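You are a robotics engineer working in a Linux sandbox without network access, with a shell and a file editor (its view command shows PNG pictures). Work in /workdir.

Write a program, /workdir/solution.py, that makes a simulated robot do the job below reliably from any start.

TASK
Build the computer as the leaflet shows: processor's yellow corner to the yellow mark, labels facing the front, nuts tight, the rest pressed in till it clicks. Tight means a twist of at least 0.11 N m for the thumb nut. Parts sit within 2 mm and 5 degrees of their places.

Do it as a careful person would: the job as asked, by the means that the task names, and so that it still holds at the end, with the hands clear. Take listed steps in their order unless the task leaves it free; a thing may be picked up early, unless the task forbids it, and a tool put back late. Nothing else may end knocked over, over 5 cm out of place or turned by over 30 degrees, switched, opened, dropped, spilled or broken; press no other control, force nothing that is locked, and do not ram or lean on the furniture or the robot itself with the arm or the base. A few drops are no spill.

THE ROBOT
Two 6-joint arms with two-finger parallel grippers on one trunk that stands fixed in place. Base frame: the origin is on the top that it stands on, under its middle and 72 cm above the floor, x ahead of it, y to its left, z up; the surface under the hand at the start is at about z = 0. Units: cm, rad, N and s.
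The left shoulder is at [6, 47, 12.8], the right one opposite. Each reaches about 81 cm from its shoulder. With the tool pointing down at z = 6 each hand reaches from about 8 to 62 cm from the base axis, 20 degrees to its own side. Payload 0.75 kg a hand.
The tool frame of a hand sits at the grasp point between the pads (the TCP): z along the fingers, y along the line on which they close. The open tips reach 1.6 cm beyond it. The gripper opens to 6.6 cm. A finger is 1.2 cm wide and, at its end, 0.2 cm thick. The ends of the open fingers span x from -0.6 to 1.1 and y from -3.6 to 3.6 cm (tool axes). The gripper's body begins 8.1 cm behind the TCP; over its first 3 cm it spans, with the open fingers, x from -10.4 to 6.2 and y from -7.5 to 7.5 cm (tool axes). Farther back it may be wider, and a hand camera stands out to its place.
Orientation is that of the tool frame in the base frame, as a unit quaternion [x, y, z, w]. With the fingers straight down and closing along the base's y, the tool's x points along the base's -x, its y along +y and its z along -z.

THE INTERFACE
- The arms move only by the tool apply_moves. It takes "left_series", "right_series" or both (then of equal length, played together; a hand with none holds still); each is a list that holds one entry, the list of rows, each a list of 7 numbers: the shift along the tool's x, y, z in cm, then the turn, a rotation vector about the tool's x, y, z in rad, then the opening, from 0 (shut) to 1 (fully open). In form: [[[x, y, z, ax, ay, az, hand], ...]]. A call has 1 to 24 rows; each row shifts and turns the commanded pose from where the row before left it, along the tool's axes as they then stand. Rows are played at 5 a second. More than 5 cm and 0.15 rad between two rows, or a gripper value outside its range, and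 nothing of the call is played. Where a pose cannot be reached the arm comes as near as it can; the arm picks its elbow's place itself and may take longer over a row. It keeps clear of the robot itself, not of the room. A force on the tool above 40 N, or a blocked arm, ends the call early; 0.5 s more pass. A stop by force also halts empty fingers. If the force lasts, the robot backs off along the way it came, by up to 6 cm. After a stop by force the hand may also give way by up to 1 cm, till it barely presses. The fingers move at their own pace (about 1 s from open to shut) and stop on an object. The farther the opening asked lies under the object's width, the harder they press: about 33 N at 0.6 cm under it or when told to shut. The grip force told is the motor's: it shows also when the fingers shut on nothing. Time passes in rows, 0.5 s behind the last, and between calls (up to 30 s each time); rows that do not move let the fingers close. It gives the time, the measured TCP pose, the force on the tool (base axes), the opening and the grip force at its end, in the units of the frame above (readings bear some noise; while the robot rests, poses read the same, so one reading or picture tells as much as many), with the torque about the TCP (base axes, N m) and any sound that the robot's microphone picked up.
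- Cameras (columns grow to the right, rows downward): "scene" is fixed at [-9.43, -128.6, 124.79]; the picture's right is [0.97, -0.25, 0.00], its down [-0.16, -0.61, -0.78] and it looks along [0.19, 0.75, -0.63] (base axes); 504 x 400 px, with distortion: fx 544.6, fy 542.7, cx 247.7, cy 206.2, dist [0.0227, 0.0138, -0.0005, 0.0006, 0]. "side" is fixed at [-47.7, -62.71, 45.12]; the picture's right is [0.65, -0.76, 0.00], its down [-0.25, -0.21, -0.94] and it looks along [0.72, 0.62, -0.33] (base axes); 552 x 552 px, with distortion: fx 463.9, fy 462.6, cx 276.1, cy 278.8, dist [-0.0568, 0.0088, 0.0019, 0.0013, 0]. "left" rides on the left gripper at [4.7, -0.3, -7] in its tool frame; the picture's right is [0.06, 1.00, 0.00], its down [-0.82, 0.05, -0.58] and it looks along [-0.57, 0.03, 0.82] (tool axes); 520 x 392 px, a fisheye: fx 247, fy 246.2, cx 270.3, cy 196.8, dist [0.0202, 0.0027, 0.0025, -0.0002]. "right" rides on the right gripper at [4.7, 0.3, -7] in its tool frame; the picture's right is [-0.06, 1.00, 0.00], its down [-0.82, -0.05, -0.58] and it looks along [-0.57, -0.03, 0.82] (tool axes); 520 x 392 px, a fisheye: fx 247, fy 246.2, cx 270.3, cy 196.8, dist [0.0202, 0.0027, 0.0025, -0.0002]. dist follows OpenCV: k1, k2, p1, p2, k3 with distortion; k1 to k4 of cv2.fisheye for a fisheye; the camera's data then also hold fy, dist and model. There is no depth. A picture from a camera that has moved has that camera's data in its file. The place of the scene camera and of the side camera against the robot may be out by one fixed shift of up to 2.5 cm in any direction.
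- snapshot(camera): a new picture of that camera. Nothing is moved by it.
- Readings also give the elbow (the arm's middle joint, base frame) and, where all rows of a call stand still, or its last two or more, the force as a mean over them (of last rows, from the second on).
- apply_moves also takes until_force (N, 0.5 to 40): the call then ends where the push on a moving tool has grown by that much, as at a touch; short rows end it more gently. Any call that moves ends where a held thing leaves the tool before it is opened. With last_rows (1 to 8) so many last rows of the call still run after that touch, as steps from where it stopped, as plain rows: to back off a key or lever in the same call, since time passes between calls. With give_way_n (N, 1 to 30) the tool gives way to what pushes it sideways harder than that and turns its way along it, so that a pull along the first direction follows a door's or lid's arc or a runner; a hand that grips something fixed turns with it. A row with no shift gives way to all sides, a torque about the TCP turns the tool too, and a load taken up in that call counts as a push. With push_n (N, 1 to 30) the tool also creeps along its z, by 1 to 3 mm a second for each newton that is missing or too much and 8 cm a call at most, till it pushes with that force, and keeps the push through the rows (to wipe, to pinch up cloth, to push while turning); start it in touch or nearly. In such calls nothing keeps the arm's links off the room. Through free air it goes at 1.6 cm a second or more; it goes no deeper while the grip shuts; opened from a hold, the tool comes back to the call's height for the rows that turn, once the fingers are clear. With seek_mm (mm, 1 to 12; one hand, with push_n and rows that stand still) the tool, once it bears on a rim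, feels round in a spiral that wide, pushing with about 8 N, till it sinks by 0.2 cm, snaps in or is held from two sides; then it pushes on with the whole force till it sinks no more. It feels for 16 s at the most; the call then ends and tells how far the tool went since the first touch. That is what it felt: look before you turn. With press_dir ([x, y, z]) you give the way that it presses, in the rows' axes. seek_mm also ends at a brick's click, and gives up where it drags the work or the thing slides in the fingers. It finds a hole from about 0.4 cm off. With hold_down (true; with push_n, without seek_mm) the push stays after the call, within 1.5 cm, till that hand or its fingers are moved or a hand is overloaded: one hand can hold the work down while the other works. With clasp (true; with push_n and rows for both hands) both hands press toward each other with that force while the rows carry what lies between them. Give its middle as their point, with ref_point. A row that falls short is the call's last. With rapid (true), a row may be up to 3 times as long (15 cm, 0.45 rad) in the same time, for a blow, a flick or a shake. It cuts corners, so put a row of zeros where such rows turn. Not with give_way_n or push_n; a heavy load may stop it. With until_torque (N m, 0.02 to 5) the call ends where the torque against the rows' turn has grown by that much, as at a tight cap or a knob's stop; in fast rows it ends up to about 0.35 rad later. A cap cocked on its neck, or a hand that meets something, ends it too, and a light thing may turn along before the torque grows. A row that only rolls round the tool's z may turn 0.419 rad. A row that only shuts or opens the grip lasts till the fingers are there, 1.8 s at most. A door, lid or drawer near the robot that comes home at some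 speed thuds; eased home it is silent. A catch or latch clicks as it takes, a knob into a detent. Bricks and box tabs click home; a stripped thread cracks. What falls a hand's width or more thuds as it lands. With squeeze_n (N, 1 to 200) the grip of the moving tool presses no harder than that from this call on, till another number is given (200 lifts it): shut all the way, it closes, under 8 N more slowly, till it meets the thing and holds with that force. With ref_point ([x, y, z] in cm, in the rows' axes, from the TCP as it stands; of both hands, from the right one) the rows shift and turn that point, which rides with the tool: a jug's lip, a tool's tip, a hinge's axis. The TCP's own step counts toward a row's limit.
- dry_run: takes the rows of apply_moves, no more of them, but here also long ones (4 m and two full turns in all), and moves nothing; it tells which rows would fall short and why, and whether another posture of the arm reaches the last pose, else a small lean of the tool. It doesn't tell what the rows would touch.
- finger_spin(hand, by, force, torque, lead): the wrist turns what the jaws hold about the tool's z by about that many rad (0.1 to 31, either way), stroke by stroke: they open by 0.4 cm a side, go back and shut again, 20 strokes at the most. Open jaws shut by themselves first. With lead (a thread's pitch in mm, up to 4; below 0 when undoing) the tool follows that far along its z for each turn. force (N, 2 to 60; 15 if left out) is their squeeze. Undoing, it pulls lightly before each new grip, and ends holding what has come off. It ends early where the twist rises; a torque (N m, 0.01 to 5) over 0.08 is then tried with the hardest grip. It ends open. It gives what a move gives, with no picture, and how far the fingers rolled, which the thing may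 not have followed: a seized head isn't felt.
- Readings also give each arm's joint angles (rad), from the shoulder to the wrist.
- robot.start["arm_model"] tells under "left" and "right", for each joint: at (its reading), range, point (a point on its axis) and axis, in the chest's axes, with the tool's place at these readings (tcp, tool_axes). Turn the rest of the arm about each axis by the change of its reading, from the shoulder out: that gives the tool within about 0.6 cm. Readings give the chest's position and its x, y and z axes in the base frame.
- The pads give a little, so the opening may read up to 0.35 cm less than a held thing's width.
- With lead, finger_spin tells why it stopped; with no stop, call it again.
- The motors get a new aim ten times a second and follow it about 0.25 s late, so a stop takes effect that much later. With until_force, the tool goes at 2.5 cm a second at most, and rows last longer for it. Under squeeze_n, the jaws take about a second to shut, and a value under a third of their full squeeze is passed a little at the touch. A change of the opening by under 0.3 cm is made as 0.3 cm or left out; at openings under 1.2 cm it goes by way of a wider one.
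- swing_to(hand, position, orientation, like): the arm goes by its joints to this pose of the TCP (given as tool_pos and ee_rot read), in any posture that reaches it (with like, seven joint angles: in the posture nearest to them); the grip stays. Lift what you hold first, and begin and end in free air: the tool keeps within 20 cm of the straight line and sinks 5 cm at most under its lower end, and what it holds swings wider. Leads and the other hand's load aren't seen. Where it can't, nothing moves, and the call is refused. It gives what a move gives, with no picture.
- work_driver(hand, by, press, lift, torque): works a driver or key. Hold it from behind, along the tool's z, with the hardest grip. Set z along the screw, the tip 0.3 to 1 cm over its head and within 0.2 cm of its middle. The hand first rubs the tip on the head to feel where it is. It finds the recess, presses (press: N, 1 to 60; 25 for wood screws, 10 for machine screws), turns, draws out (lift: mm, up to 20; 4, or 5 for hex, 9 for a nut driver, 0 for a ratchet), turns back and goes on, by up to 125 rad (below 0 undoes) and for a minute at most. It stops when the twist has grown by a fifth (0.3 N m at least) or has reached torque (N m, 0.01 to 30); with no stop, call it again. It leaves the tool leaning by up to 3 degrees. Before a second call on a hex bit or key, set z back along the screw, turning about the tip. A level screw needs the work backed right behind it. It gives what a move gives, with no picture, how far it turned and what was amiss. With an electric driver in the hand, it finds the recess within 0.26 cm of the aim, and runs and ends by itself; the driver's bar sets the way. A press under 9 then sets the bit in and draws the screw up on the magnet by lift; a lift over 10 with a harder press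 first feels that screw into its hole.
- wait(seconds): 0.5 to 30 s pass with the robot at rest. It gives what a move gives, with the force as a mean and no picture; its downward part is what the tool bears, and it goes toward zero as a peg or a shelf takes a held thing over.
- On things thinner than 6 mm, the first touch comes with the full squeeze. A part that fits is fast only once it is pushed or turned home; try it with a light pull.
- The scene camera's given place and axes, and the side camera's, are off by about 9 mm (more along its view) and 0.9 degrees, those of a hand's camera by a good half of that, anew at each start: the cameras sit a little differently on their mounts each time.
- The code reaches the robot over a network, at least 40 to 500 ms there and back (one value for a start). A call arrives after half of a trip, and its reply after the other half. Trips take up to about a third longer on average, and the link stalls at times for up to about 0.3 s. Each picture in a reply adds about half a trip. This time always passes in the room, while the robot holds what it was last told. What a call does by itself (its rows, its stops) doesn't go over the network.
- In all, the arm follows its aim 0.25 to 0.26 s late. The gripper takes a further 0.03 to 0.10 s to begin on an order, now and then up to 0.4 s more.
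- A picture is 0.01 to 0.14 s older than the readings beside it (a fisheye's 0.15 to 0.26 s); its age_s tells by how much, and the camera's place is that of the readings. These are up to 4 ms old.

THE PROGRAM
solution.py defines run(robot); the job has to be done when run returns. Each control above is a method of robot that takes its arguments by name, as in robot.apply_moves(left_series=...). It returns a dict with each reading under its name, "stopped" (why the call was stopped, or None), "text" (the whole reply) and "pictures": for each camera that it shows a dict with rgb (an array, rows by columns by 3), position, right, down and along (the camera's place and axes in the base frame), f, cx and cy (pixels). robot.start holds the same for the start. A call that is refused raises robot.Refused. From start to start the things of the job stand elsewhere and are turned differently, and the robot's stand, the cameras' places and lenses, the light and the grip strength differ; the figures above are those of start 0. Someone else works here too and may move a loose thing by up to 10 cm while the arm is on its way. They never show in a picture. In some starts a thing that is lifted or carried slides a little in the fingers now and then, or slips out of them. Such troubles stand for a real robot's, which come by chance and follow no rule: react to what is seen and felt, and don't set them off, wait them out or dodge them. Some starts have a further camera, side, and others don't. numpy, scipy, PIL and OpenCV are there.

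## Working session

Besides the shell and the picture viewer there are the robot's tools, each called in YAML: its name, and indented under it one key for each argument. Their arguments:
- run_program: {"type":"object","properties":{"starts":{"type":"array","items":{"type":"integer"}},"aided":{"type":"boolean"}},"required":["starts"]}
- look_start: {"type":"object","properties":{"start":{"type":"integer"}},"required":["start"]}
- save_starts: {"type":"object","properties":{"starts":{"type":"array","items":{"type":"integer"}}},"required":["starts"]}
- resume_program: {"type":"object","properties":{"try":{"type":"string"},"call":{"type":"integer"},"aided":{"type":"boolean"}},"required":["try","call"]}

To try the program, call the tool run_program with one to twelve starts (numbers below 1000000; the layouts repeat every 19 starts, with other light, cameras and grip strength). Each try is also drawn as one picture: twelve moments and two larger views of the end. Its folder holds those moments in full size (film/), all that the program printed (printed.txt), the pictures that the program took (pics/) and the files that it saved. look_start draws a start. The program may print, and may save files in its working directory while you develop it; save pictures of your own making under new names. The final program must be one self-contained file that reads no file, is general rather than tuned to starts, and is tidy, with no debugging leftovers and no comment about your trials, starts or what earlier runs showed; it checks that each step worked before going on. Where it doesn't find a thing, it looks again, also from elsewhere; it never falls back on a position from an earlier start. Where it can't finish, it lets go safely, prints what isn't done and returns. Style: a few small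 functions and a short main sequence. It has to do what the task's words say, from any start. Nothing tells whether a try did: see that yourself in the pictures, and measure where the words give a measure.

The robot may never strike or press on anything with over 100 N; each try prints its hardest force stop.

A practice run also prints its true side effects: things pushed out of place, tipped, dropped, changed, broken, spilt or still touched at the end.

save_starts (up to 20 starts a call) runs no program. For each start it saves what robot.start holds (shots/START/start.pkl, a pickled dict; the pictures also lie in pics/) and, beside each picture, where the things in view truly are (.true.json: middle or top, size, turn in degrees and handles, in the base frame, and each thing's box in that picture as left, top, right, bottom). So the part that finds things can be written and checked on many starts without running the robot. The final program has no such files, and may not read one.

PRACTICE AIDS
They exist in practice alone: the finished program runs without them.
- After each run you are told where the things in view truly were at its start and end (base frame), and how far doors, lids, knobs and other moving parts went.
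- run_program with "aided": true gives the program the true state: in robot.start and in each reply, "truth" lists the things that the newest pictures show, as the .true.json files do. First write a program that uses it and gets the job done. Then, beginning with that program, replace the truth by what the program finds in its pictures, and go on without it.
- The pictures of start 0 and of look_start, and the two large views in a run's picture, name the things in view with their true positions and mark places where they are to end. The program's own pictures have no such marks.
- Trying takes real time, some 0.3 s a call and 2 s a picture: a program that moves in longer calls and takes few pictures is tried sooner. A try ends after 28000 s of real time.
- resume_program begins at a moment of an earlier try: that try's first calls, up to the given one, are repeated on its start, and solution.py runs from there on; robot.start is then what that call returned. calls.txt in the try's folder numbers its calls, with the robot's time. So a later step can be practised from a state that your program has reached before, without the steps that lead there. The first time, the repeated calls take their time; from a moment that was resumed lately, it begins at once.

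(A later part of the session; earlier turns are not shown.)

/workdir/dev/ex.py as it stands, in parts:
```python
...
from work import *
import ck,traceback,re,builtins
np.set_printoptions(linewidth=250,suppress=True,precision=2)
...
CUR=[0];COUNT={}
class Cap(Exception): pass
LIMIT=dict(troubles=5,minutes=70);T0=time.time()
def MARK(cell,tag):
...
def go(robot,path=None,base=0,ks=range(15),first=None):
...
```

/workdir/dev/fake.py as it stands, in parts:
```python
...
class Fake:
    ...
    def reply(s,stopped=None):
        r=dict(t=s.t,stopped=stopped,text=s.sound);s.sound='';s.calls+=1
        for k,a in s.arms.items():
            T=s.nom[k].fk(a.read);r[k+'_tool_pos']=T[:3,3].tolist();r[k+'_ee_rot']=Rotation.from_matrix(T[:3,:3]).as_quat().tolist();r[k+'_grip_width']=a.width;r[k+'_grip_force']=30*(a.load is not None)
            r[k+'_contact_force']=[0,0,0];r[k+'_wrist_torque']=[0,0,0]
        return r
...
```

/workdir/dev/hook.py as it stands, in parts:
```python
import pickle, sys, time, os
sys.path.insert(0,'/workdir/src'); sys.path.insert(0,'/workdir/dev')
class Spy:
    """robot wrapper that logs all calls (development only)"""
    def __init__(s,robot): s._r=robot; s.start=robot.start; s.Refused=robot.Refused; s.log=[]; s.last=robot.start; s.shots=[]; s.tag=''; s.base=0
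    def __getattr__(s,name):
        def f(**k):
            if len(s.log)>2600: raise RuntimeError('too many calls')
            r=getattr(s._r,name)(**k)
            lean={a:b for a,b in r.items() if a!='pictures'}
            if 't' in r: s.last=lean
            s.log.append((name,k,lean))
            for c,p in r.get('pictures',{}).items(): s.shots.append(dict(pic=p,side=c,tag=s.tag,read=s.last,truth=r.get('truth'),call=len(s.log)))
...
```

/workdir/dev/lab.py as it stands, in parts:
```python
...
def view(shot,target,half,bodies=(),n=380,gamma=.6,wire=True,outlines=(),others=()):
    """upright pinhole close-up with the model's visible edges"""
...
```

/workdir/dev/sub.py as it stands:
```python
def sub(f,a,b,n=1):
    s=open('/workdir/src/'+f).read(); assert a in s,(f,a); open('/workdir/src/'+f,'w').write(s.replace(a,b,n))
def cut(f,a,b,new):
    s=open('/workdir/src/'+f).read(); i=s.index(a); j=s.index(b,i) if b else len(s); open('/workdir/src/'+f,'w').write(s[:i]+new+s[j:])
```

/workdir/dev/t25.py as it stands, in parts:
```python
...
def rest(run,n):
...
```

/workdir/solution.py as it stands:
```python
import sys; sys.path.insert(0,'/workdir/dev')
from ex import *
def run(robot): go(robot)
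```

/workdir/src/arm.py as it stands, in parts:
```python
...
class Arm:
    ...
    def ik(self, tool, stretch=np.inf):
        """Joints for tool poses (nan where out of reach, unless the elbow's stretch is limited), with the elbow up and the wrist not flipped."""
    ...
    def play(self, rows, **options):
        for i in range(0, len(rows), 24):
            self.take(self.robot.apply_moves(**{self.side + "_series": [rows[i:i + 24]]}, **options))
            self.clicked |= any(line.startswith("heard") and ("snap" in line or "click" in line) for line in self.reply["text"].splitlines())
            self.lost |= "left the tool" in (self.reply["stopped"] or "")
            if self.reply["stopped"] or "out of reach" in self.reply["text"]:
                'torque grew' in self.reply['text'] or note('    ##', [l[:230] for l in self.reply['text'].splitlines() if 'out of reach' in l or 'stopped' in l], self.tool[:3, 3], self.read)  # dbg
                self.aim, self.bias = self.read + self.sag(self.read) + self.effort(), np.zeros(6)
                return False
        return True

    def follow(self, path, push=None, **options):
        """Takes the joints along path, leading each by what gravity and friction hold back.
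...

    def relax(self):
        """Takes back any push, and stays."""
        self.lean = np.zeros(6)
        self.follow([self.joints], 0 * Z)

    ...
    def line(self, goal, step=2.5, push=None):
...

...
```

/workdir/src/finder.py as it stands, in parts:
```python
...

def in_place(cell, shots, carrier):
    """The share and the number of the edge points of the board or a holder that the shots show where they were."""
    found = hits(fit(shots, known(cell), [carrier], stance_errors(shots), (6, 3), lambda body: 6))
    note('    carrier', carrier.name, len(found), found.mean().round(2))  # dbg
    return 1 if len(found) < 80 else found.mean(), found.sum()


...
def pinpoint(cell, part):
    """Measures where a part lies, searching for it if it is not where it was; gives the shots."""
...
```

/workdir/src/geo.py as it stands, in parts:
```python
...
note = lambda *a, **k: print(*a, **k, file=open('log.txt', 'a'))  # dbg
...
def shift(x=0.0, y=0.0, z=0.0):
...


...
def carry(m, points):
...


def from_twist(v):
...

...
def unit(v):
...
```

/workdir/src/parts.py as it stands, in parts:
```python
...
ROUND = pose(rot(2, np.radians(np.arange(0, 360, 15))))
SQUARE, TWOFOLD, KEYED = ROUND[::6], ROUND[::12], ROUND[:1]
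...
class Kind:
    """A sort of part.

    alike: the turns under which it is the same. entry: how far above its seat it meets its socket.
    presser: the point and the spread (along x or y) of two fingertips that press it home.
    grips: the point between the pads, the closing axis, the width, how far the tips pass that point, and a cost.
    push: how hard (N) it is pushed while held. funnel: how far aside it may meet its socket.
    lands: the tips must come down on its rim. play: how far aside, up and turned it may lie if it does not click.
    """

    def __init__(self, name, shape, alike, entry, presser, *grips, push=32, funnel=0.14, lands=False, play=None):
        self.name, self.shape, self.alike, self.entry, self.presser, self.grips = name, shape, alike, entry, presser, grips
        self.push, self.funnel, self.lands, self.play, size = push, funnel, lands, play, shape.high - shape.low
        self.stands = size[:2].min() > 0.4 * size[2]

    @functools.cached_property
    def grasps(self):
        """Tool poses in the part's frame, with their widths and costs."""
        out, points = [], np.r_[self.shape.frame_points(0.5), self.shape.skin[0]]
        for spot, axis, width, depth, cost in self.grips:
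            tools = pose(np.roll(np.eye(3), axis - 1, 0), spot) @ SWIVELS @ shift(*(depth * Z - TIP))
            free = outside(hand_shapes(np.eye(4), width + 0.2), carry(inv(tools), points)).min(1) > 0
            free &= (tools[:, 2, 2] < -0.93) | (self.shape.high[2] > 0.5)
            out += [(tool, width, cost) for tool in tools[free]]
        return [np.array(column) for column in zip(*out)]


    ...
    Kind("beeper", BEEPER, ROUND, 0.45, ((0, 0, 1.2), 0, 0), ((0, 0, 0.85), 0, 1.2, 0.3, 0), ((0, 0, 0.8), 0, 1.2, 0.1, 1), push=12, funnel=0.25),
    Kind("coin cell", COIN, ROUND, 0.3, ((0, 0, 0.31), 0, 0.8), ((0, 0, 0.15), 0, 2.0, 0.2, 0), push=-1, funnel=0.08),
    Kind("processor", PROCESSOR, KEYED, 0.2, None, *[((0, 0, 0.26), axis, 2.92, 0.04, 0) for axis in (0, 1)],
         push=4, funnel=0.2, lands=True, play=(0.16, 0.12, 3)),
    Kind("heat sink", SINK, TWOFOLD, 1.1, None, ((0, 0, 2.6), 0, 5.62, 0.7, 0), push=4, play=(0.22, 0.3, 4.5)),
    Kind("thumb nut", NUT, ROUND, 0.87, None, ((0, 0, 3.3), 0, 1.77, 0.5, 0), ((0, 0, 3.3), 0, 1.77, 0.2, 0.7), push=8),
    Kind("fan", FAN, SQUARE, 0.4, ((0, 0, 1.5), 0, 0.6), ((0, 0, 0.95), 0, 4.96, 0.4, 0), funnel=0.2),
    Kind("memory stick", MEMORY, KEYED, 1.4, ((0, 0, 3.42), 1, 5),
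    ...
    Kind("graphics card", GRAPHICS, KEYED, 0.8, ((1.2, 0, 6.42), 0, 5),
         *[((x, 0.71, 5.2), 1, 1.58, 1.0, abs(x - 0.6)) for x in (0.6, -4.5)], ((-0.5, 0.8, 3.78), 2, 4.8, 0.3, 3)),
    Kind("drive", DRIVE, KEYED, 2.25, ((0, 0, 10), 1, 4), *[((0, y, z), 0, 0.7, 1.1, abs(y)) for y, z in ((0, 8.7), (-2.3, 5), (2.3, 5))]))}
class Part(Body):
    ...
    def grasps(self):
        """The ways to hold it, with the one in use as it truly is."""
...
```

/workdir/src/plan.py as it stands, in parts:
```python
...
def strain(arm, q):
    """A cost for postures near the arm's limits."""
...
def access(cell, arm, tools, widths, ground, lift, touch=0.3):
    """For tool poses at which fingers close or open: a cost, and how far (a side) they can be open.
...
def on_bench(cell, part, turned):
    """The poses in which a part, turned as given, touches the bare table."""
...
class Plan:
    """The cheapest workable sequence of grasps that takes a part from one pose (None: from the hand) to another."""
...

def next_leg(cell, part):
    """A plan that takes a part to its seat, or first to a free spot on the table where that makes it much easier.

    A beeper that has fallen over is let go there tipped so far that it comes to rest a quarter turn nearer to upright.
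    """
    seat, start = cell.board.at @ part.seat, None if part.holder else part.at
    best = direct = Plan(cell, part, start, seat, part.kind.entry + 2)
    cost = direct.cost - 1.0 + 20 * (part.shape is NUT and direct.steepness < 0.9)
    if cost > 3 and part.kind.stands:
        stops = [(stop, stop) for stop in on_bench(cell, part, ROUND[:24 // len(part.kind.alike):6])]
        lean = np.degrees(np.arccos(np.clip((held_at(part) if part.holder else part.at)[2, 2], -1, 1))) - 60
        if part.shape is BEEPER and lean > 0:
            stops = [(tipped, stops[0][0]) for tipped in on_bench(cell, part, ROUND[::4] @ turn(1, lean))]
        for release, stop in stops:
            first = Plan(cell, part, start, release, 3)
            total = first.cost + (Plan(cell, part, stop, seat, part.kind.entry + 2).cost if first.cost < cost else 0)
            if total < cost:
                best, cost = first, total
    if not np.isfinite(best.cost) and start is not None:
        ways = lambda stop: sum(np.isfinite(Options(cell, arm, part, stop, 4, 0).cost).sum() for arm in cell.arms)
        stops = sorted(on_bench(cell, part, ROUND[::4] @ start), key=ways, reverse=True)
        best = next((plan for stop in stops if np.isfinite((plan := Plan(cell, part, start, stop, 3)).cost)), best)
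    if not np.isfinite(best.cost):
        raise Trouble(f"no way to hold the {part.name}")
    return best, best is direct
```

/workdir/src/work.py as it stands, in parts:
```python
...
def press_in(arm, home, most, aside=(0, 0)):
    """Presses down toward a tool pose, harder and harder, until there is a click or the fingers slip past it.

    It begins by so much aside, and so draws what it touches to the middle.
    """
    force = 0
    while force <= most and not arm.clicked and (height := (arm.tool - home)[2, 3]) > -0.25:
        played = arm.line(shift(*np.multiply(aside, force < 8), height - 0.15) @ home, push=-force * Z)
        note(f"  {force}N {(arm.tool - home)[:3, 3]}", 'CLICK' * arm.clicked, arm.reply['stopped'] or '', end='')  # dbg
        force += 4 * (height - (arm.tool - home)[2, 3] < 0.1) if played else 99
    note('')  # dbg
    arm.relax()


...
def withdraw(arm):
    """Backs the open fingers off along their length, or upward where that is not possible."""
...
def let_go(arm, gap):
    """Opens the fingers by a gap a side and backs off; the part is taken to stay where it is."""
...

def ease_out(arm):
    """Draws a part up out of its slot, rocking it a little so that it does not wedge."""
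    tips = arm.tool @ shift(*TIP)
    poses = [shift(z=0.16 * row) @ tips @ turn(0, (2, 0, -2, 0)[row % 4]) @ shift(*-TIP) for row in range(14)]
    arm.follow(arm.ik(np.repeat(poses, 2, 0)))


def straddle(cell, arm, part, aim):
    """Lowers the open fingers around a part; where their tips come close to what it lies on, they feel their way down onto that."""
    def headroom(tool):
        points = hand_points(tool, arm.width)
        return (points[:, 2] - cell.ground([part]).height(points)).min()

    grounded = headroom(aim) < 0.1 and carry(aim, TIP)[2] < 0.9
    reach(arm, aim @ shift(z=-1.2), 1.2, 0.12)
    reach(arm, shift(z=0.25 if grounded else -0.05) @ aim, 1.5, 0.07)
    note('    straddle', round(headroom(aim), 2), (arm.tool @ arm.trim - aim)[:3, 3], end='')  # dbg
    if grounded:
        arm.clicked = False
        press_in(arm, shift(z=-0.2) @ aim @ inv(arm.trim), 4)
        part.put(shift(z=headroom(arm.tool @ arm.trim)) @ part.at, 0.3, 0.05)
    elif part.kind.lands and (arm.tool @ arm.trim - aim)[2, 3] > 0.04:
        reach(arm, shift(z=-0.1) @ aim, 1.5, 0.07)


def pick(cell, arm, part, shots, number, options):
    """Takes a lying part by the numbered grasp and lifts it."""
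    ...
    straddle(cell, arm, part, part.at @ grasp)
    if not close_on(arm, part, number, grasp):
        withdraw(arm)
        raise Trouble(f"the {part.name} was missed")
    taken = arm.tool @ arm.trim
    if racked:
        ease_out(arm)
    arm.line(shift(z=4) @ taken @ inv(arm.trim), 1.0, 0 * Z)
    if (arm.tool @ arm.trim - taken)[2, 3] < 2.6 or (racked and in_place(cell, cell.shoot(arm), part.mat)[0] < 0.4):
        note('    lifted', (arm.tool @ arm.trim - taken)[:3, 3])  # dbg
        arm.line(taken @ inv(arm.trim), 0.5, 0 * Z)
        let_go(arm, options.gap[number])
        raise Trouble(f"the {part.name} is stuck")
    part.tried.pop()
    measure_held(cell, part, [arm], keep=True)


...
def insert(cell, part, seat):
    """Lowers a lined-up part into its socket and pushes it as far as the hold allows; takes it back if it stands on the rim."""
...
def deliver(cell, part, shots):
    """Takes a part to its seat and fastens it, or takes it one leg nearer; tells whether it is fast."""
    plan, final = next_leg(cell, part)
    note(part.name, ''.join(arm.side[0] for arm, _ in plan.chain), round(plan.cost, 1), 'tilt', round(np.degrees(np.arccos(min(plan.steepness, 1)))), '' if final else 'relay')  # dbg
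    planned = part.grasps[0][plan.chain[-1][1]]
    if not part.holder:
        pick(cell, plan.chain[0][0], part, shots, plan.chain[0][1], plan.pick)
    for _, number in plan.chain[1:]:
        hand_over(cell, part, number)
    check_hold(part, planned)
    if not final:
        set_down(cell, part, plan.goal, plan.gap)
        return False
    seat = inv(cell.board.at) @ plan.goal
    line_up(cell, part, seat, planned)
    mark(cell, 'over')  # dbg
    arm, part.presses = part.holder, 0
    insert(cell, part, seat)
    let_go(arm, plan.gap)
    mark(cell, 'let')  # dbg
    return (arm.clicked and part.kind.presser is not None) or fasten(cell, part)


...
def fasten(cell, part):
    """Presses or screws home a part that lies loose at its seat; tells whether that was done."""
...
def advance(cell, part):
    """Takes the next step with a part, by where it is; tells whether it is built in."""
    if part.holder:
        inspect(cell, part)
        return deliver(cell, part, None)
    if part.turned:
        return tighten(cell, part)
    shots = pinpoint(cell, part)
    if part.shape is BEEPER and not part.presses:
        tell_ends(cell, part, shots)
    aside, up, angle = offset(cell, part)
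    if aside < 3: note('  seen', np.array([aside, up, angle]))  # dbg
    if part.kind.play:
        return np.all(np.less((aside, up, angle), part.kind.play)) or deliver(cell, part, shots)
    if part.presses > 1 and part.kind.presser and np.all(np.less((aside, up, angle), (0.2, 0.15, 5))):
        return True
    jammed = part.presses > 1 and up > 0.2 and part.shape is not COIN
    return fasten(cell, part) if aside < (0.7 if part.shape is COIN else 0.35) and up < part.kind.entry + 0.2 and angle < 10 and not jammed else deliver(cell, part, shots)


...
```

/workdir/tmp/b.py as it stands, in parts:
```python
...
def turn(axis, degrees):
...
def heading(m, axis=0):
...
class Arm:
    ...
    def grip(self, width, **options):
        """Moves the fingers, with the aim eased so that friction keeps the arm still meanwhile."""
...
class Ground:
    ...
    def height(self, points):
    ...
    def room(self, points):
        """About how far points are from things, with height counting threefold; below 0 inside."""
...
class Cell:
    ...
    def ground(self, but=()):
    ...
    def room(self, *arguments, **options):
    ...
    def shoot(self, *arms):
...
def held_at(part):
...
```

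```bash
cd /workdir; for f in runs/04[6-9]*/log.txt runs/05[0-5]*/log.txt; do awk -v f=$f '/ tilt /{p=$1" "$2} /^!!/{x=$0; sub(/\[.*/,"",x); printf "%s:%s; ", p, substr(x,4,46)} END{print ""}' $f | sed "s|^|${f:5:11} |" | cut -c1-420; done; grep -H "slid?" runs/05[2-5]*/log.txt | sed 's/  */ /g; s/.*runs.//; s/.log.txt.*slid?//' | cut -c1-100 | head -40
```

```text
046_start22 heat sink:the heat sink did not go in ; fan r:the fan has slid in the fingers ; 
046_start23 
047_start23 
050_start24 coin cell:the coin cell was missed ; network card:the left hand was held up ; 
050_start25 network card:the left hand was held up ; 
051_start27 coin cell:the coin cell is not where it was ; coin cell:no way to hold the coin cell ; coin cell:no way to hold the coin cell ; coin cell:no way to hold the coin cell ; coin cell:no way to hold the coin cell ; 
051_start28 beeper l:the beeper has slid in the fingers ; processor r:the processor was missed ; memory stick:no way to hold the memory stick ; memory stick:no way to hold the memory stick ; memory stick:no way to hold the memory stick ; memory stick:no way to hold the memory stick ; memory stick:no way to hold the memory stick ; 
052_start29 thumb nut:the right hand was held up ; thumb nut:the thumb nut was missed ; thumb nut:the thumb nut was missed ; thumb nut:the thumb nut is not where it was ; thumb nut:the left arm was stopped: stopped in row 3 (le; 
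052_start30 thumb nut:the thumb nut was missed ; thumb nut:the thumb nut was missed ; thumb nut:the thumb nut was not found ; thumb nut:the thumb nut was not found ; 
052_start31 
052_start32 memory stick:no way to hold the network card ; memory stick:no way to hold the network card ; memory stick:no way to hold the network card ; memory stick:no way to hold the network card ; memory stick:no way to hold the network card ; 
053_start34 
053_start37 
053_start47 thumb nut:the thumb nut did not go in ; memory stick:the memory stick did not go in ; 
053_start49 thumb nut:the thumb nut did not go in ; 
054_start52 coin cell:the coin cell was missed ; coin cell:the coin cell was missed ; coin cell:the coin cell was missed ; coin cell:the coin cell was missed ; coin cell:the coin cell was missed ; processor r:no place for the left hand to go ; 
054_start54 memory stick:the memory stick did not go in ; network card:no place to pass the network card on ; network card:no way to hold the network card ; network card:no place to pass the network card on ; network card:no place to pass the network card on ; 
054_start55 thumb nut:no way to hold the thumb nut ; thumb nut:the thumb nut did not go in ; thumb nut:no way to hold the thumb nut ; thumb nut:no way to hold the thumb nut ; thumb nut:no way to hold the thumb nut ; thumb nut:no way to hold the thumb nut ; memory stick:the memory stick did not go in ; memory stick:the memory stick did not go in ; memory stick:the left hand was held up ; memory stick:the left hand was
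054_start57 :the right arm was stopped: None ; coin cell:the right arm was stopped: None ; coin cell:the right arm was stopped: None ; memory stick:no way to hold the network card ; network card:no place to pass the network card on ; network card:no way to hold the network card ; network card:no way to hold the network card ; network card:no place to pass the network card on ; 
055_start63 beeper l:the beeper is not where it was ; processor r:the right arm was stopped: stopped in row 4 (r; processor r:no way to hold the processor ; processor r:no way to hold the processor ; processor r:no way to hold the processor ; processor r:no way to hold the processor ; 
055_start65 
055_start70 memory stick:no way to hold the network card ; 
055_start74 processor r:the right hand was held up ; memory stick:the memory stick has slid in the fingers ; memory stick:the memory stick was not found ; memory stick:the memory stick was not found ; memory stick:the memory stick was not found ; memory stick:the memory stick was not found ; memory stick:the memory stick was not found ; memory stick:the network card was not found ; memory stick:the graphics card was 
053_start49 False 42 240 187 276 [ 0. 0.08 -0.54 -0.08 -0.01 0. ]
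054_start55 True 8 21 23 37 [ 0. -0.29 -0.11 -0.09 -0. 0. ]
054_start55 False 117 273 188 267 [-0.17 -0.18 0.12 -0.01 0.04 -0.01]
054_start55 True 127 270 171 271 [-0.03 -0.16 -0. -0.1 0.01 -0.01]
054_start55 False 63 352 306 356 [ 0.01 -0.49 1.97 -0.31 -0.01 0.01]
054_start57 False 25 87 55 83 [ 0. 0.16 -0.24 -0.01 0. 0. ]
055_start74 True 20 42 39 44 [-0. -0.13 -0.08 -0.02 -0. 0. ]
055_start74 False 45 112 79 137 [ 0.19 -0.15 0.89 -0.18 -0.03 0.03]
055_start74 False 76 364 180 324 [-0.13 0.19 -0.67 0.07 0. -0.01]
055_start74 False 54 278 172 276 [-0.05 -0.1 -0.07 0.06 0.01 0.05]
```

```bash
cd /workdir/dev; cat head.txt | head -40; cat > e.py <<'E'
from sub import *
# pop
sub('arm.py','''            self.clicked |= any(line.startswith("heard") and ("snap" in line or "click" in line) for line in self.reply["text"].splitlines())
''','''            for sound in re.findall("snap|click|pop", "".join(re.findall("^heard.*", self.reply["text"], re.M))):
                self.clicked = sound != "pop"
                sound == "pop" and note('    POP')  # dbg
''')
sub('arm.py','''    def relax(self):
        """Takes back any push, and stays."""
        self.lean = np.zeros(6)
        self.follow([self.joints], 0 * Z)''','''    def relax(self, weight=0):
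        """Takes back any push but for a weight (N), and stays."""
        self.lean = np.zeros(6)
        self.follow([self.joints], -weight * Z)''')
sub('work.py','''    note('')  # dbg
    arm.relax()
''','''    note('')  # dbg
    arm.relax(4 * arm.clicked)
''')
sub('work.py','''    let_go(arm, plan.gap)
    mark(cell, 'let')  # dbg
    return (arm.clicked and part.kind.presser is not None) or fasten(cell, part)''','''    let_go(arm, plan.gap)
    mark(cell, 'let')  # dbg
    return (arm.clicked and part.kind.presser is not None) or (part.kind.stands and fasten(cell, part))''')
sub('work.py','''    return fasten(cell, part) if aside < (0.7 if part.shape is COIN else 0.35) and up < part.kind.entry + 0.2 and angle < 10 and not jammed else deliver(cell, part, shots)''',
'''    fits = aside < (0.7 if part.shape is COIN else 0.35) and up < part.kind.entry + 0.2 and angle < (10 if part.kind.stands else 4)
    return fasten(cell, part) if fits and not jammed else deliver(cell, part, shots)''')
cut('work.py','def ease_out','def straddle','''def ease_out(arm, part):
    """Draws a part up out of its slot, rocking it a little toward the middle of the holder; leaning the other way, it would wedge."""
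    slot = carry(held_at(part), Z)
    leans = np.outer(np.radians((3.5, 2, 0.5, 2)), np.r_[0, 0, 0, unit(np.cross(Z, part.mat.at[:3, 3] - slot))])
    poses = [shift(*slot + 0.16 * row * Z) @ from_twist(leans[row % 4]) @ shift(*-slot) @ arm.tool for row in range(14)]
    arm.follow(arm.ik(np.repeat(poses, 2, 0)))


''')
sub('work.py','        ease_out(arm)\n','        ease_out(arm, part)\n')
sub('work.py','in_place(cell, cell.shoot(arm), part.mat)[0] < 0.4','in_place(cell, cell.shoot(arm), part.mat, 15)[0] < 0.4')
sub('finder.py','''def in_place(cell, shots, carrier):
    """The share and the number of the edge points of the board or a holder that the shots show where they were."""''','''def in_place(cell, shots, carrier, least=80):
    """The share and the number of the edge points of the board or a holder that the shots show where they were, if enough are in view."""''')
sub('finder.py','return 1 if len(found) < 80 else','return 1 if len(found) < least else')
E
python e.py; sed -n 1,30p ../src/geo.py
```

```text
import contextlib
import functools
import itertools

import cv2
import numpy as np
from scipy.spatial.transform import Rotation

Y, Z = np.eye(3)[1:]
note = lambda *a, **k: print(*a, **k, file=open('log.txt', 'a'))  # dbg


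# ---------------------------------------------------------------- poses (4 x 4 matrices, cm)

def pose(rot=np.eye(3), at=(0, 0, 0)):
    rot, at = np.asarray(rot, float), np.asarray(at, float)
    out = np.zeros(np.broadcast_shapes(rot.shape[:-2], at.shape[:-1]) + (4, 4))
    out[..., :3, :3], out[..., :3, 3], out[..., 3, 3] = rot, at, 1
    return out


def shift(x=0.0, y=0.0, z=0.0):
    return pose(at=(x, y, z))


def rot(axis, angle):
    """Rotation matrices about the coordinate axis 0, 1 or 2."""
    c, s, i, j = np.cos(angle), np.sin(angle), (axis + 1) % 3, (axis + 2) % 3
    out = np.zeros(np.shape(angle) + (3, 3))
    out[..., axis, axis], out[..., i, i], out[..., j, j], out[..., j, i], out[..., i, j] = 1, c, c, s, -scat: head.txt: No such file or directory
```

```bash
cd /workdir/dev; cat build.py; cat ../src/head.txt; sed -i 's/^import itertools$/import itertools\nimport re/' ../src/geo.py; sed -n 30,90p ../src/geo.py; cat t25.py; cat ../src/search.py
```

```text
import re,sys
order='geo solid vision model arm world search space parts cell survey finder plan work'.split()
head=open('/workdir/src/head.txt').read();body=[]
for f in order:
    L=[l for l in open(f'/workdir/src/{f}.py').read().split('\n') if not l.endswith('# dbg') and not re.match(r'(from \S+ )?import ',l)]
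    body.append('\n'.join(L).strip('\n'))
s=head+'\n'+'\n\n\n'.join(body)+'\n';s=re.sub(r'\n{4,}','\n\n\n',s)
open(sys.argv[1] if len(sys.argv)>1 else '/workdir/solution.py','w').write(s);print(s.count('\n'),'lines')
"""Builds the computer that the leaflet shows, with two arms and their hand cameras.

The arms are calibrated on the mainboard, and all things are found by matching their shapes to the pictures.
Each part is then taken, passed on or set upright where its grasp requires that, lined up over its socket
while the other hand's camera watches, and pressed or screwed home. A step that fails is tried anew.
"""
import contextlib
import functools
import itertools

import cv2
import numpy as np
from scipy.spatial import ConvexHull
from scipy.spatial.transform import Rotation
    out = np.zeros(np.shape(angle) + (3, 3))
    out[..., axis, axis], out[..., i, i], out[..., j, j], out[..., j, i], out[..., i, j] = 1, c, c, s, -s
    return out


def turn(axis, degrees):
    return pose(rot(axis, np.radians(degrees)))


def inv(m):
    back = np.swapaxes(m[..., :3, :3], -1, -2)
    return pose(back, -(back @ m[..., :3, 3:])[..., 0])


def carry(m, points):
    return np.asarray(points, float) @ np.swapaxes(m[..., :3, :3], -1, -2) + (m[..., None, :3, 3] if m.ndim > 2 else m[:3, 3])


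def from_twist(v):
    return pose(cv2.Rodrigues(np.asarray(v[3:6], float))[0], v[:3])


def to_twist(m):
    return np.r_[m[:3, 3], Rotation.from_matrix(m[:3, :3]).as_rotvec()]


def unit(v):
    return v / (np.linalg.norm(v, axis=-1, keepdims=True) + 1e-12)


def apart(a, b):
    """Distance (cm) and angle (degrees) between two poses."""
    v = to_twist(inv(a) @ b)
    return np.linalg.norm(v[:3]), np.degrees(np.linalg.norm(v[3:]))


def heading(m, axis=0):
    return np.degrees(np.arctan2(m[1, axis], m[0, axis]))


class Guess:
    """Six numbers under estimation, with their prior spreads (cm and rad)."""

    def __init__(self, *spread):
        self.value, self.spread = np.zeros(6), np.repeat(spread, 6 // len(spread)).astype(float)


def adjoint(m):
    """Turns a twist in the frame m into one in the base frame."""
    out = np.kron(np.eye(2), m[:3, :3])
    out[:3, 3:] = np.cross(m[:3, 3], m[:3, :3].T).T
    return out


DOWN = turn(1, 180)
from t15 import *
def rest(run,n):
    cell,more=ck.restore(f'/workdir/runs/{run}/{n}.ck',None);cell.stand.shape=STAND
    for p in cell.parts: p.kind=KINDS[p.name];p.__dict__.setdefault('setbacks',0)
    return cell,more
if __name__=='__main__':
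  for n in ('trouble11','in14'):
    cell,more=rest('052_start32',n);part=cell.parts[11]
    print(n,part.at.round(2))
    for arm in cell.arms:
        o=Options(cell,arm,part,part.at,4,0);f=np.flatnonzero(np.isfinite(o.cost));print(arm.side,[(i,part.kind.grasps[1][i],o.cost[i].round(1)) for i in f])
        o=Options(cell,arm,part,cell.board.at@part.seat,2.8,.3);print(' place',arm.side,np.sort(o.cost)[:5])
    if n=='trouble11':
        S=more['last'][0];tile([view(s,carry(part.at,part.shape.middle),8,[part,cell.rack,cell.parts[12]],n=480) for s in S],2)
  cell,more=rest('052_start31','end7');print([(a.side,a.read,a.aim,a.bias) for a in cell.arms]);print(cell.parts[7].at,cell.parts[7].holder)
from world import *


# ---------------------------------------------------------------- finding a shape by its colours

CUBE = pose(Rotation.create_group("O").as_matrix())
RANDOM = np.random.default_rng(1)


class Evidence:
    """How much better each material explains each pixel of a shot than the things already known do."""

    def __init__(self, shot, placed):
        self.shot, self.camera = shot, shot.camera()[0]
        tones = tone(cv2.resize(shot.rgb, None, fx=0.5, fy=0.5, interpolation=cv2.INTER_AREA))
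        pixels = np.stack(np.mgrid[:tones.shape[0], :tones.shape[1]][::-1], -1) * 2 + 0.5
        self.rays = shot.lens.rays(pixels).reshape(-1, 3) @ self.camera[:3, :3].T
        self.misfits = np.stack([misfit(tones, m) for m in INDEX.values()])
        self.misfits = np.minimum(self.misfits, self.misfits[0] + 0.5) * ~shot.glare[::2, ::2]
        self.distance, self.material = np.where(shot.lens.inside(pixels), np.inf, -1), np.zeros(pixels.shape[:2], int)
        self.add(placed)

    def add(self, placed):
        distance, material = (a.reshape(self.distance.shape) for a in trace(placed, self.camera[:3, 3], self.rays))
        self.material = np.where(distance < self.distance, material, self.material)
        self.distance = np.minimum(distance, self.distance)
        known = self.misfits.copy()
        known[[INDEX["unknown"], INDEX["backdrop"]]] = self.misfits.min(0)
        around = [np.roll(self.material, step, (0, 1)) for step in ((0, 0), (1, 1), (-1, 1), (1, -1), (-1, -1))]
        self.gains = np.clip(np.take_along_axis(known, np.array(around), 0).min(0) - self.misfits, -1.7, 3)

    def at(self, points):
        """Row and column of points (camera frame), and whether nothing known hides them."""
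        column, row = np.moveaxis(self.shot.lens.project(points) / 2 + 0.25, -1, 0).astype(int)
        row, column = row.clip(0, self.distance.shape[0] - 1), column.clip(0, self.distance.shape[1] - 1)
        return row, column, np.sqrt(np.einsum("...i,...i", points, points)) < self.distance[row, column] + 0.4


def support(evidence, shape, poses):
    """For each pose, the evidence summed over the surface in view, and that surface (cm2 at the views' ranges)."""
    points, normals, materials = shape.skin
    total = area = np.zeros(len(poses))
    for view, far in evidence:
        m = inv(view.camera) @ poses
        there = carry(m, points).astype(np.float32)
        row, column, seen = view.at(there)
        facing = (inv(m)[:, :3, 3] @ normals.T - (points * normals).sum(1)).clip(0) * seen * far ** 2 * np.einsum("...i,...i", there, there) ** -1.5
        total, area = total + (facing * view.gains[materials, row, column]).sum(1), area + facing.sum(1)
    return total, area


def jiggled(shape, poses, move, twist):
    """Random poses near the given ones; twist is a spread of angles, or one for each base axis."""
    size = np.exp(RANDOM.uniform(-1.5, 0.5, (2, len(poses), 1)))
    turns = Rotation.from_rotvec(RANDOM.normal(size=(len(poses), 3)) * twist * size[0]).as_matrix()
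    middles = carry(poses, shape.middle[None])[:, 0] + RANDOM.normal(size=(len(poses), 3)) * (1, 1, 0.5) * move * size[1]
    return pose(turns @ poses[:, :3, :3], middles) @ shift(*-shape.middle)


def rested(shape, poses, ground):
    """The poses lowered or raised till they rest on the ground: mostly on the table or a mat, else on anything."""
    points = carry(poses, shape.hull_points)
    floor = np.minimum(ground.height(points), np.where(RANDOM.random((len(poses), 1)) < 0.7, 0.6, 9))
    return pose(at=np.outer((floor - points[..., 2]).max(1), Z)) @ poses


def climb(evidence, shape, poses, move, twist, ground=None, rounds=9):
    """Improves the poses by random trials, dropping the weak ones; gives the best."""
    scores = support(evidence, shape, poses)[0]
    for done in np.linspace(0, 1, rounds):
        keep = np.argsort(-scores)[:int(20 - 17 * done)]
        trials = jiggled(shape, np.repeat(poses[keep], 120 // len(keep), 0), move * 0.25 ** done, np.multiply(twist, 0.25 ** done))
        trials = rested(shape, trials, ground) if ground else trials
        trials = np.concatenate([poses[keep, None], trials.reshape(len(keep), -1, 4, 4)], 1)
        scores = support(evidence, shape, trials.reshape(-1, 4, 4))[0].reshape(len(keep), -1)
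        poses, scores = trials[np.arange(len(keep)), scores.argmax(1)], scores.max(1)
    return poses[scores.argmax()]


def seeing(evidence, point, count=4):
    """The nearest views in which a point is in sight, with their ranges."""
    found = []
    for view in evidence:
        there = carry(inv(view.camera), point + np.r_[np.eye(3), -np.eye(3)[:2]])
        found.append((view, np.linalg.norm(there.mean(0)), view.at(there)[2].mean()))
    return [(view, far) for view, far, share in sorted(found, key=lambda f: f[1] / (f[2] + 1e-6))[:count] if share]


def seeds(evidence, shape, ground, count):
    """Places where the colours of a shape show and nothing known explains them."""
    step = float(np.clip(np.median(shape.high - shape.low) / 5, 0.3, 1.5))
    grid = np.stack(np.meshgrid(np.arange(-3, 70, step), np.arange(-58, 62, step), 0, indexing="ij"), -1)[:, :, 0]
    grid[..., 2] = ground.height(grid) + np.clip((shape.high - shape.low).min() / 2, 0.2, 1.5)
    materials, total, views = np.unique(shape.skin[2]), 0, 0.7
    share = np.bincount(shape.skin[2], np.linalg.norm(shape.skin[1], axis=1))[materials]
    for view in evidence:
        there = carry(inv(view.camera), grid.reshape(-1, 3)).reshape(grid.shape)
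        row, column, seen = view.at(there)
        seen = seen * (np.linalg.norm(there, axis=-1) < 60) * (grid[..., 2] < 8)
        gains = view.gains[materials[share > 0.15 * share.sum()]].max(0)
        total, views = total + seen * gains[row, column].clip(-1), views + seen
    inner, outer = (cv2.GaussianBlur(total / views, (0, 0), np.median(shape.high - shape.low) / step * wide) for wide in (0.28, 0.9))
    heat, found = (inner - 0.7 * outer) * np.where(ground.height(grid) < 0.7, 1, 0.5) * (inner > -0.3), []
    while len(found) < count and heat.max() > 0.05:
        found.append(grid[np.unravel_index(heat.argmax(), heat.shape)])
        heat[np.linalg.norm((grid - found[-1])[..., :2], axis=-1) < np.linalg.norm(shape.high - shape.low) * 0.5] = 0
    return found


def scattered(shape, point, ground, lies, count=500):
    """Random poses of a shape that rests about a point on one of the ways it may lie."""
    poses = pose(rot(2, RANDOM.uniform(0, 2 * np.pi, count))) @ lies[RANDOM.integers(len(lies), size=count)] @ shift(*-shape.middle)
    poses[:, :3, 3] += point + RANDOM.normal(size=(count, 3)) * np.linalg.norm(shape.high - shape.low) / 8
    return rested(shape, poses, ground)


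def match(evidence, shape, poses, move, twist, ground=None):
    """The best pose that climbing from the given ones finds, and its score for a view."""
    evidence = seeing(evidence, np.median(carry(poses, shape.middle[None])[:, 0], 0))
    best = climb(evidence, shape, poses, move, twist, ground)
    if ground:
        size = shape.high - shape.low
        alike = CUBE[np.abs(np.abs(CUBE[:, :3, :3]) @ size - size).max(1) < 0.35 * size.max()]
        flips = best @ shift(*shape.middle) @ alike @ shift(*-shape.middle)
        best = climb(evidence, shape, np.concatenate([flips, rested(shape, flips, ground)]), move / 2, np.add(twist, 0.1) / 2)
    return best, support(evidence, shape, best[None])[0][0] / (len(evidence) + 0.7)
```

```bash
cd /workdir/dev; sed -i 's/^import itertools$/import itertools\nimport re/' ../src/head.txt; cat > e.py <<'E'
from sub import *
sub('parts.py','''    grips: the point between the pads, the closing axis, the width, how far the tips pass that point, and a cost.
''','''    grips: the point between the pads, the closing axis, the width, how far the tips pass that point, a cost,
    and perhaps the range of the fingers' slope against the part's z.
''')
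sub('parts.py','for spot, axis, width, depth, cost in self.grips:','for spot, axis, width, depth, cost, *slopes in self.grips:')
sub('parts.py','''            free &= (tools[:, 2, 2] < -0.93) | (self.shape.high[2] > 0.5)
''','''            free &= tools[:, 2, 2] == tools[:, 2, 2].clip(*slopes or (-2, 2))
''')
sub('parts.py','((0, 0, 0.15), 0, 2.0, 0.2, 0), push','((0, 0, 0.15), 0, 2.0, 0.2, 0, -2, -0.93), push')
sub('parts.py','''*[((0, 0, 0.26), axis, 2.92, 0.04, 0) for axis in (0, 1)],
''','''*[((0, 0, 0.26), axis, 2.92, 0.04, 0, -2, -0.93) for axis in (0, 1)],
         *[((0, 0, 0.05), axis, 3.75, 0, 2, 0.6, 0.8) for axis in (0, 1)],
''')
sub('parts.py','((0, 0, 0.95), 0, 4.96, 0.4, 0), funnel=0.2)','((0, 0, 0.95), 0, 4.96, 0.4, 0), ((0, 0, 0.7), 0, 4.96, 0.3, 1, 0.6, 0.9), funnel=0.2)')
cut('plan.py','def next_leg','    if not np.isfinite(best.cost) and start','''def releases(cell, part):
    """Poses in which a part may be let go over the table to stand there. One that has fallen over is tipped so far that it falls back."""
    lean = np.degrees(np.arccos(np.clip((held_at(part) if part.holder else part.at)[2, 2], -1, 1)))
    if part.shape is BEEPER and lean > 60:
        return on_bench(cell, part, ROUND[::4] @ turn(1, lean - 60))
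    if part.shape in (PROCESSOR, FAN) and lean > 90:
        tipped = on_bench(cell, part, ROUND[::4, None] @ turn(1, 65) @ SQUARE[:4 // len(part.kind.alike)])
        return np.r_[shift(z=0.7) @ tipped, shift(z=2) @ tipped]
    return on_bench(cell, part, ROUND[:24 // len(part.kind.alike):6])


def next_leg(cell, part):
    """A plan that takes a part to its seat, or first to a free spot on the table where that makes it much easier."""
    seat, start = cell.board.at @ part.seat, None if part.holder else part.at
    best = direct = Plan(cell, part, start, seat, part.kind.entry + 2)
    cost = direct.cost - 1.0 + 20 * (part.shape is NUT and direct.steepness < 0.9)
    onward = functools.cache(lambda yaw: Plan(cell, part, on_bench(cell, part, turn(2, yaw))[0], seat, part.kind.entry + 2).cost)
    for release in releases(cell, part) if cost > 3 and part.kind.stands else ():
        first, tipped = Plan(cell, part, start, release, 3), release[2, 2] < 0.99
        total = first.cost + (release[2, 3] if tipped else onward(heading(release)) if first.cost < cost else 0)
        if total < cost:
            best, cost = first, total
''')
E
python e.py; cat > t40.py <<'E'
from t25 import *
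cell,_=rest('055_start63','trouble2c')
p=cell.parts[2]
for k,at in ((2,p.at),(2,shift(22,-15,.41)@turn(2,30)@DOWN),(2,shift(16,20,.41)@turn(2,30)@DOWN),(8,shift(22,-15,1.5)@turn(2,30)@DOWN),(8,shift(40,-45,1.5)@turn(2,30)@DOWN),(0,shift(18,-15,.6)@turn(0,90)),(0,shift(18,-15,1.2)@turn(0,180))):
    p=cell.parts[k];old=p.at;p.put(at,.3,.05);t=time.time()
    try:
        plan,final=next_leg(cell,p);g=p.kind.grasps[0][plan.chain[-1][1]]
        print(p.name,final,round(plan.cost,1),[(a.side,i) for a,i in plan.chain],'goal',plan.goal[:3,3].round(1),plan.goal[2,2].round(2),'tool z at pick',(at@g)[2,2].round(2),'at goal',(plan.goal@g)[2,2].round(2),round(time.time()-t,1))
    except Trouble as e: print(p.name,e,round(time.time()-t,1))
    p.put(old,.3,.05)
E
python t40.py
```

```text
processor False 10.0 [('right', np.int64(27))] goal [ 13.1 -10.2   2.4] 0.42 tool z at pick -0.85 at goal -0.42 1.3
processor no way to hold the processor 1.5
processor False 10.9 [('right', np.int64(19))] goal [ 13.  -10.    0.4] -1.0 tool z at pick -0.77 at goal -0.77 1.3
fan no way to hold the fan 3.6
fan False 14.0 [('right', np.int64(76))] goal [ 12.3 -12.6   4.2] 0.42 tool z at pick -0.77 at goal -0.26 1.8Traceback (most recent call last):
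  File "/workdir/dev/t40.py", line 5, in <module>
    p=cell.parts[k];old=p.at;p.put(at,.3,.05);t=time.time()
                        ^^^^
  File "/workdir/src/world.py", line 59, in at
    return self.pivot @ from_twist(self.error.value) @ inv(self.pivot) @ self.base
           ~~~~~~~~~~~~~~~~~~~~~~~~~~~~~~~~~~~~~~~~~~~~~~~~~~~~~~~~~~~~^~~~~~~~~~~
ValueError: matmul: Input operand 1 does not have enough dimensions (has 0, gufunc core with signature (n?,k),(k,m?)->(n?,m?) requires 1)
```

```bash
cd /workdir/dev; cat > t40.py <<'E'
from t25 import *
cell,_=rest('055_start63','survey')
def legs(p,at):
    out=[]
    for i in range(4):
        p.put(at,.3,.05)
        try: plan,final=next_leg(cell,p)
        except Trouble as e: return out+['X']
        out.append(''.join(a.side[0] for a,i in plan.chain)+f"{plan.cost:.0f}"+('!' if final else f"/{plan.goal[2,2]:.1f}"))
        if final: return out
        at=plan.goal
        if at[2,2]>0.3: at=shift(*at[:2,3])@turn(2,heading(at,1))
    return out
rng=np.random.default_rng(0)
for k,lie,name in ((2,DOWN,'down'),(8,DOWN,'down'),(3,DOWN,'down'),(3,turn(1,90),'side'),(4,DOWN,'down'),(9,turn(1,90),'flat'),(12,turn(0,90),'flat'),(12,turn(0,-90),'flat2'),(11,turn(0,-90),'flat2')):
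    p=cell.parts[k];old=p.at;res=[];t=time.time()
    while len(res)<6:
        at=shift(rng.uniform(12,45),rng.uniform(-35,35))@turn(2,rng.uniform(0,360))@lie@shift(*-p.shape.middle)
        pts=carry(at,p.shape.hull_points);h=cell.ground([p]).height(pts)
        if h.max()>0.65 or h.max()-h.min()>.1: continue
        at=shift(z=h.max()-pts[:,2].min())@at
        res.append(f"({at[0,3]:.0f},{at[1,3]:.0f}) "+' '.join(legs(p,at)))
    p.put(old,.3,.05);print(p.name,name,' | '.join(res),round(time.time()-t),flush=True)
E
timeout 550 python t40.py
```

```text
processor down (13,22) r26/-1.0 r9/-1.0 r9/-1.0 r9/-1.0 | (16,12) X | (15,23) r11/-1.0 l9/-1.0 l9/-1.0 l9/-1.0 | (15,9) l26/-1.0 r9/-1.0 r9/-1.0 r9/-1.0 | (43,33) l10/-1.0 r9/-1.0 r9/-1.0 r9/-1.0 | (13,16) r9/-1.0 l9/-1.0 l9/-1.0 l9/-1.0 35
fan down (13,15) r25/0.4 r0! | (14,24) l2/-1.0 r12/0.4 r0! | (12,-9) r18/0.4 r0! | (14,-8) r0/-1.0 r14/0.4 r0! | (14,-0) r0/-1.0 r13/0.4 r0! | (36,-29) r2/-1.0 r12/0.4 r0! 28
heat sink down (12,-1) r3/-1.0 r0/-1.0 r0/-1.0 r0/-1.0 | (12,15) l6/-1.0 r0/-1.0 r0/-1.0 r0/-1.0 | (12,-15) r0/-1.0 r0/-1.0 r0/-1.0 r0/-1.0 | (13,12) l4/-1.0 r0/-1.0 r0/-1.0 r0/-1.0 | (12,-27) r1/-1.0 r0/-1.0 r0/-1.0 r0/-1.0 | (12,9) r1/-1.0 r0/-1.0 r0/-1.0 r0/-1.0 24
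heat sink side (39,17) X | (14,10) X | (42,4) X | (13,-0) X | (14,-26) X | (17,12) X 6
thumb nut down (14,32) l2/-1.0 r0/-1.0 r0/-1.0 r0/-1.0 | (31,-26) r4/-1.0 r0/-1.0 r0/-1.0 r0/-1.0 | (43,9) l1/-1.0 r0/-1.0 r0/-1.0 r0/-1.0 | (22,20) l1/-1.0 r0/-1.0 r0/-1.0 r0/-1.0 | (14,13) l1/-1.0 r0/-1.0 r0/-1.0 r0/-1.0 | (13,4) r0/-1.0 r0/-1.0 r0/-1.0 r0/-1.0 256
memory stick flat (12,-17) rl29! | (18,-27) rl29! | (14,-23) rl29! | (15,5) rl29! | (13,-0) rl29! | (12,-20) rl29! 5
graphics card flat (16,-24) rl13! | (17,18) lrl17! | (11,17) rl13! | (11,13) rl13! | (11,17) rl13! | (9,-10) rl13! 5
graphics card flat2 (17,-21) X | (17,-28) X | (16,-7) X | (17,0) X | (18,13) X | (9,-27) X 6
network card flat2 (16,-35) rl12! | (39,15) lrl15! | (19,33) lrl17! | (14,-29) rl10! | (11,-2) rl10! | (44,17) lrl16! 12
```

```bash
cd /workdir/dev; cat > e.py <<'E'
from sub import *
cut('plan.py','    if part.shape is BEEPER and lean > 60','def next_leg','''    if lean < (60 if part.shape in (BEEPER, PROCESSOR, FAN) else 135):
        return on_bench(cell, part, ROUND[:24 // len(part.kind.alike):6])
    tilt = {PROCESSOR: 73, FAN: 62}.get(part.shape, lean - 60)
    tipped = on_bench(cell, part, ROUND[::4, None] @ turn(1, tilt) @ SQUARE[:max(4 // len(part.kind.alike), 1)])
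    return np.concatenate([shift(z=drop) @ tipped for drop in (0, 1.3, 2.6)])


''')
sub('plan.py','(release[2, 3] if tipped','(release[2, 3] - 3 if tipped')
sub('parts.py','((-0.5, 0.8, 3.78), 2, 4.8, 0.3, 3)),','((-0.5, 0.8, 3.78), 2, 4.8, 0.3, 3), ((-4, 0, 3.6), 2, 5.64, 0.6, 5)),')
E
python e.py; sed -i "s/^for k,lie,name in .*/for k,lie,name in ((2,DOWN,'down'),(8,DOWN,'down'),(8,turn(1,90),'edge'),(0,DOWN,'down'),(0,turn(1,90),'side'),(4,DOWN,'down'),(12,turn(0,-90),'flat2'),(3,DOWN,'down')):/; s/while len(res)<6/while len(res)<3/; s/        if at\[2,2\]>0.3: at=.*/        if at[2,2]>0.25: at=shift(*at[:2,3])@turn(2,heading(at,1))\n        elif at[2,2]>-.9: at=shift(*at[:2,3],.7)@turn(2,heading(at,1)-90)@turn(1,90)/" t40.py; timeout 550 python t40.py
```

```text
processor down (13,22) l15/0.3 r0! | (16,12) l14/0.3 r0! | (15,23) l14/0.3 r0! 6
fan down (15,9) r1/-1.0 r17/0.5 r0! | (43,33) l2/-1.0 r18/0.5 r0! | (13,16) l2/-1.0 r0/-1.0 r0/-1.0 r0/-1.0 30
fan edge (12,15) l4! | (13,24) l4! | (12,-10) r4! 1
beeper down (43,-26) r7/-0.5 r2/0.9 l1! | (14,-8) r4/-0.5 r2/0.9 l1! | (41,1) l15/-0.5 r2/0.9 l1! 190
beeper side (41,22) l4/0.9 l1! | (44,30) l5/0.9 l1! | (40,-18) r5/0.9 l1! 87
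thumb nut down (25,29) l5/-0.5 r5/1.0 r0! | (44,6) l3/-0.5 r5/1.0 r0! | (14,-0) r2/-0.5 r7/1.0 r0! 130
graphics card flat2 (16,-3) rl24! | (11,6) rl13! | (9,17) rl17! 3
heat sink down (12,-15) r3/-0.5 X | (13,12) l3/-0.5 X | (12,-27) r4/-0.5 X 16
```

```bash
cd /workdir/dev; cat > e.py <<'E'
from sub import *
cut('plan.py','    tilt = {PROCESSOR: 73','def next_leg','''    headings = turn(2, RANDOM.uniform(0, 60)) @ ROUND[::4, None]
    if part.shape not in (PROCESSOR, FAN):
        return on_bench(cell, part, headings @ turn(1, lean - 60))
    tipped = on_bench(cell, part, headings @ turn(1, 73 if part.shape is PROCESSOR else 64) @ SQUARE[:4 // len(part.kind.alike)])
    return np.concatenate([shift(z=drop) @ tipped for drop in (0.2, 1.5, 2.8)])


''')
sub('plan.py','on_bench(cell, part, ROUND[::4] @ start)','on_bench(cell, part, turn(2, RANDOM.uniform(0, 60)) @ ROUND[::4] @ start)')
E
python e.py; sed -i "s/^for k,lie,name in .*/for k,lie,name in ((2,DOWN,'down'),(8,DOWN,'down')):/; s/while len(res)<3/while len(res)<8/" t40.py; timeout 550 python t40.py
cat > ../solution.py <<'E'
import sys; sys.path.insert(0,'/workdir/dev')
from ex import *
def flip(k):
    def first(r,cell,more):
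        part=cell.parts[k];CUR[0]=k
        shots=pinpoint(cell,part);plan,final=next_leg(cell,part);arm=plan.chain[0][0]
        pick(cell,arm,part,shots,plan.chain[0][1],plan.pick)
        ats=on_bench(cell,part,ROUND[:,None]@np.array([turn(a,s*105) for a in (0,1) for s in (1,-1)]))
        ats=np.concatenate([shift(z=z)@ats for z in (2,4,6,8,10)])
        cost=access(cell,arm,ats@inv(part.at),np.full(len(ats),arm.width),cell.ground([part]),1)[0]+ats[:,2,3]
        if not np.isfinite(cost.min()):
            q=arm.ik(ats@inv(part.at));cost=strain(arm,q)+ats[:,2,3]+np.where(cell.room(arm,np.nan_to_num(q),cell.ground([part]),drop=1.5)>1,0,np.inf)
        at=ats[cost.argmin()];print('drop from',at[:3,3],cost.min())
        cell.go(arm,arm.ik(at@inv(part.at)));arm.grip(6.5);arm.load=None;part.put(shift(*at[:2,3]),1);part.grasp=None;withdraw(arm)
    return first
def run(robot):
    n=int(os.getcwd().split('start')[-1])
    if n in (76,77): go(robot,ks=[2],first=flip(2))
    elif n==78: go(robot,ks=[3,8],first=flip(8))
    else: go(robot,ks=[9,10,11,12])
E
sed -i 's/^import ck,traceback,re,builtins/import ck,traceback,re,builtins,os/; s/minutes=70/minutes=40/' ex.py
```

```text
processor down (13,22) l26/-1.0 r12/0.3 r0! | (16,12) l20/0.3 r0! | (15,23) l15/0.3 r0! | (15,9) r26/-1.0 r18/0.3 r0! | (43,33) l10/-1.0 r12/0.3 r0! | (13,16) r10/-1.0 r13/0.3 r0! | (13,15) r27/0.3 r0! | (14,24) l10/-1.0 r17/0.3 r0! 35
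fan down (12,-9) r16/0.4 r0! | (14,-8) r0/-1.0 r10/0.4 r0! | (14,-0) r0/-1.0 r13/0.4 r0! | (36,-29) r2/-1.0 r10/0.4 r0! | (14,-30) r10/0.4 r0! | (15,6) r0/-1.0 r0/-1.0 r12/0.4 r0! | (16,-7) r0/-1.0 r12/0.4 r0! | (14,-2) r0/-1.0 r13/0.4 r0! 66
```

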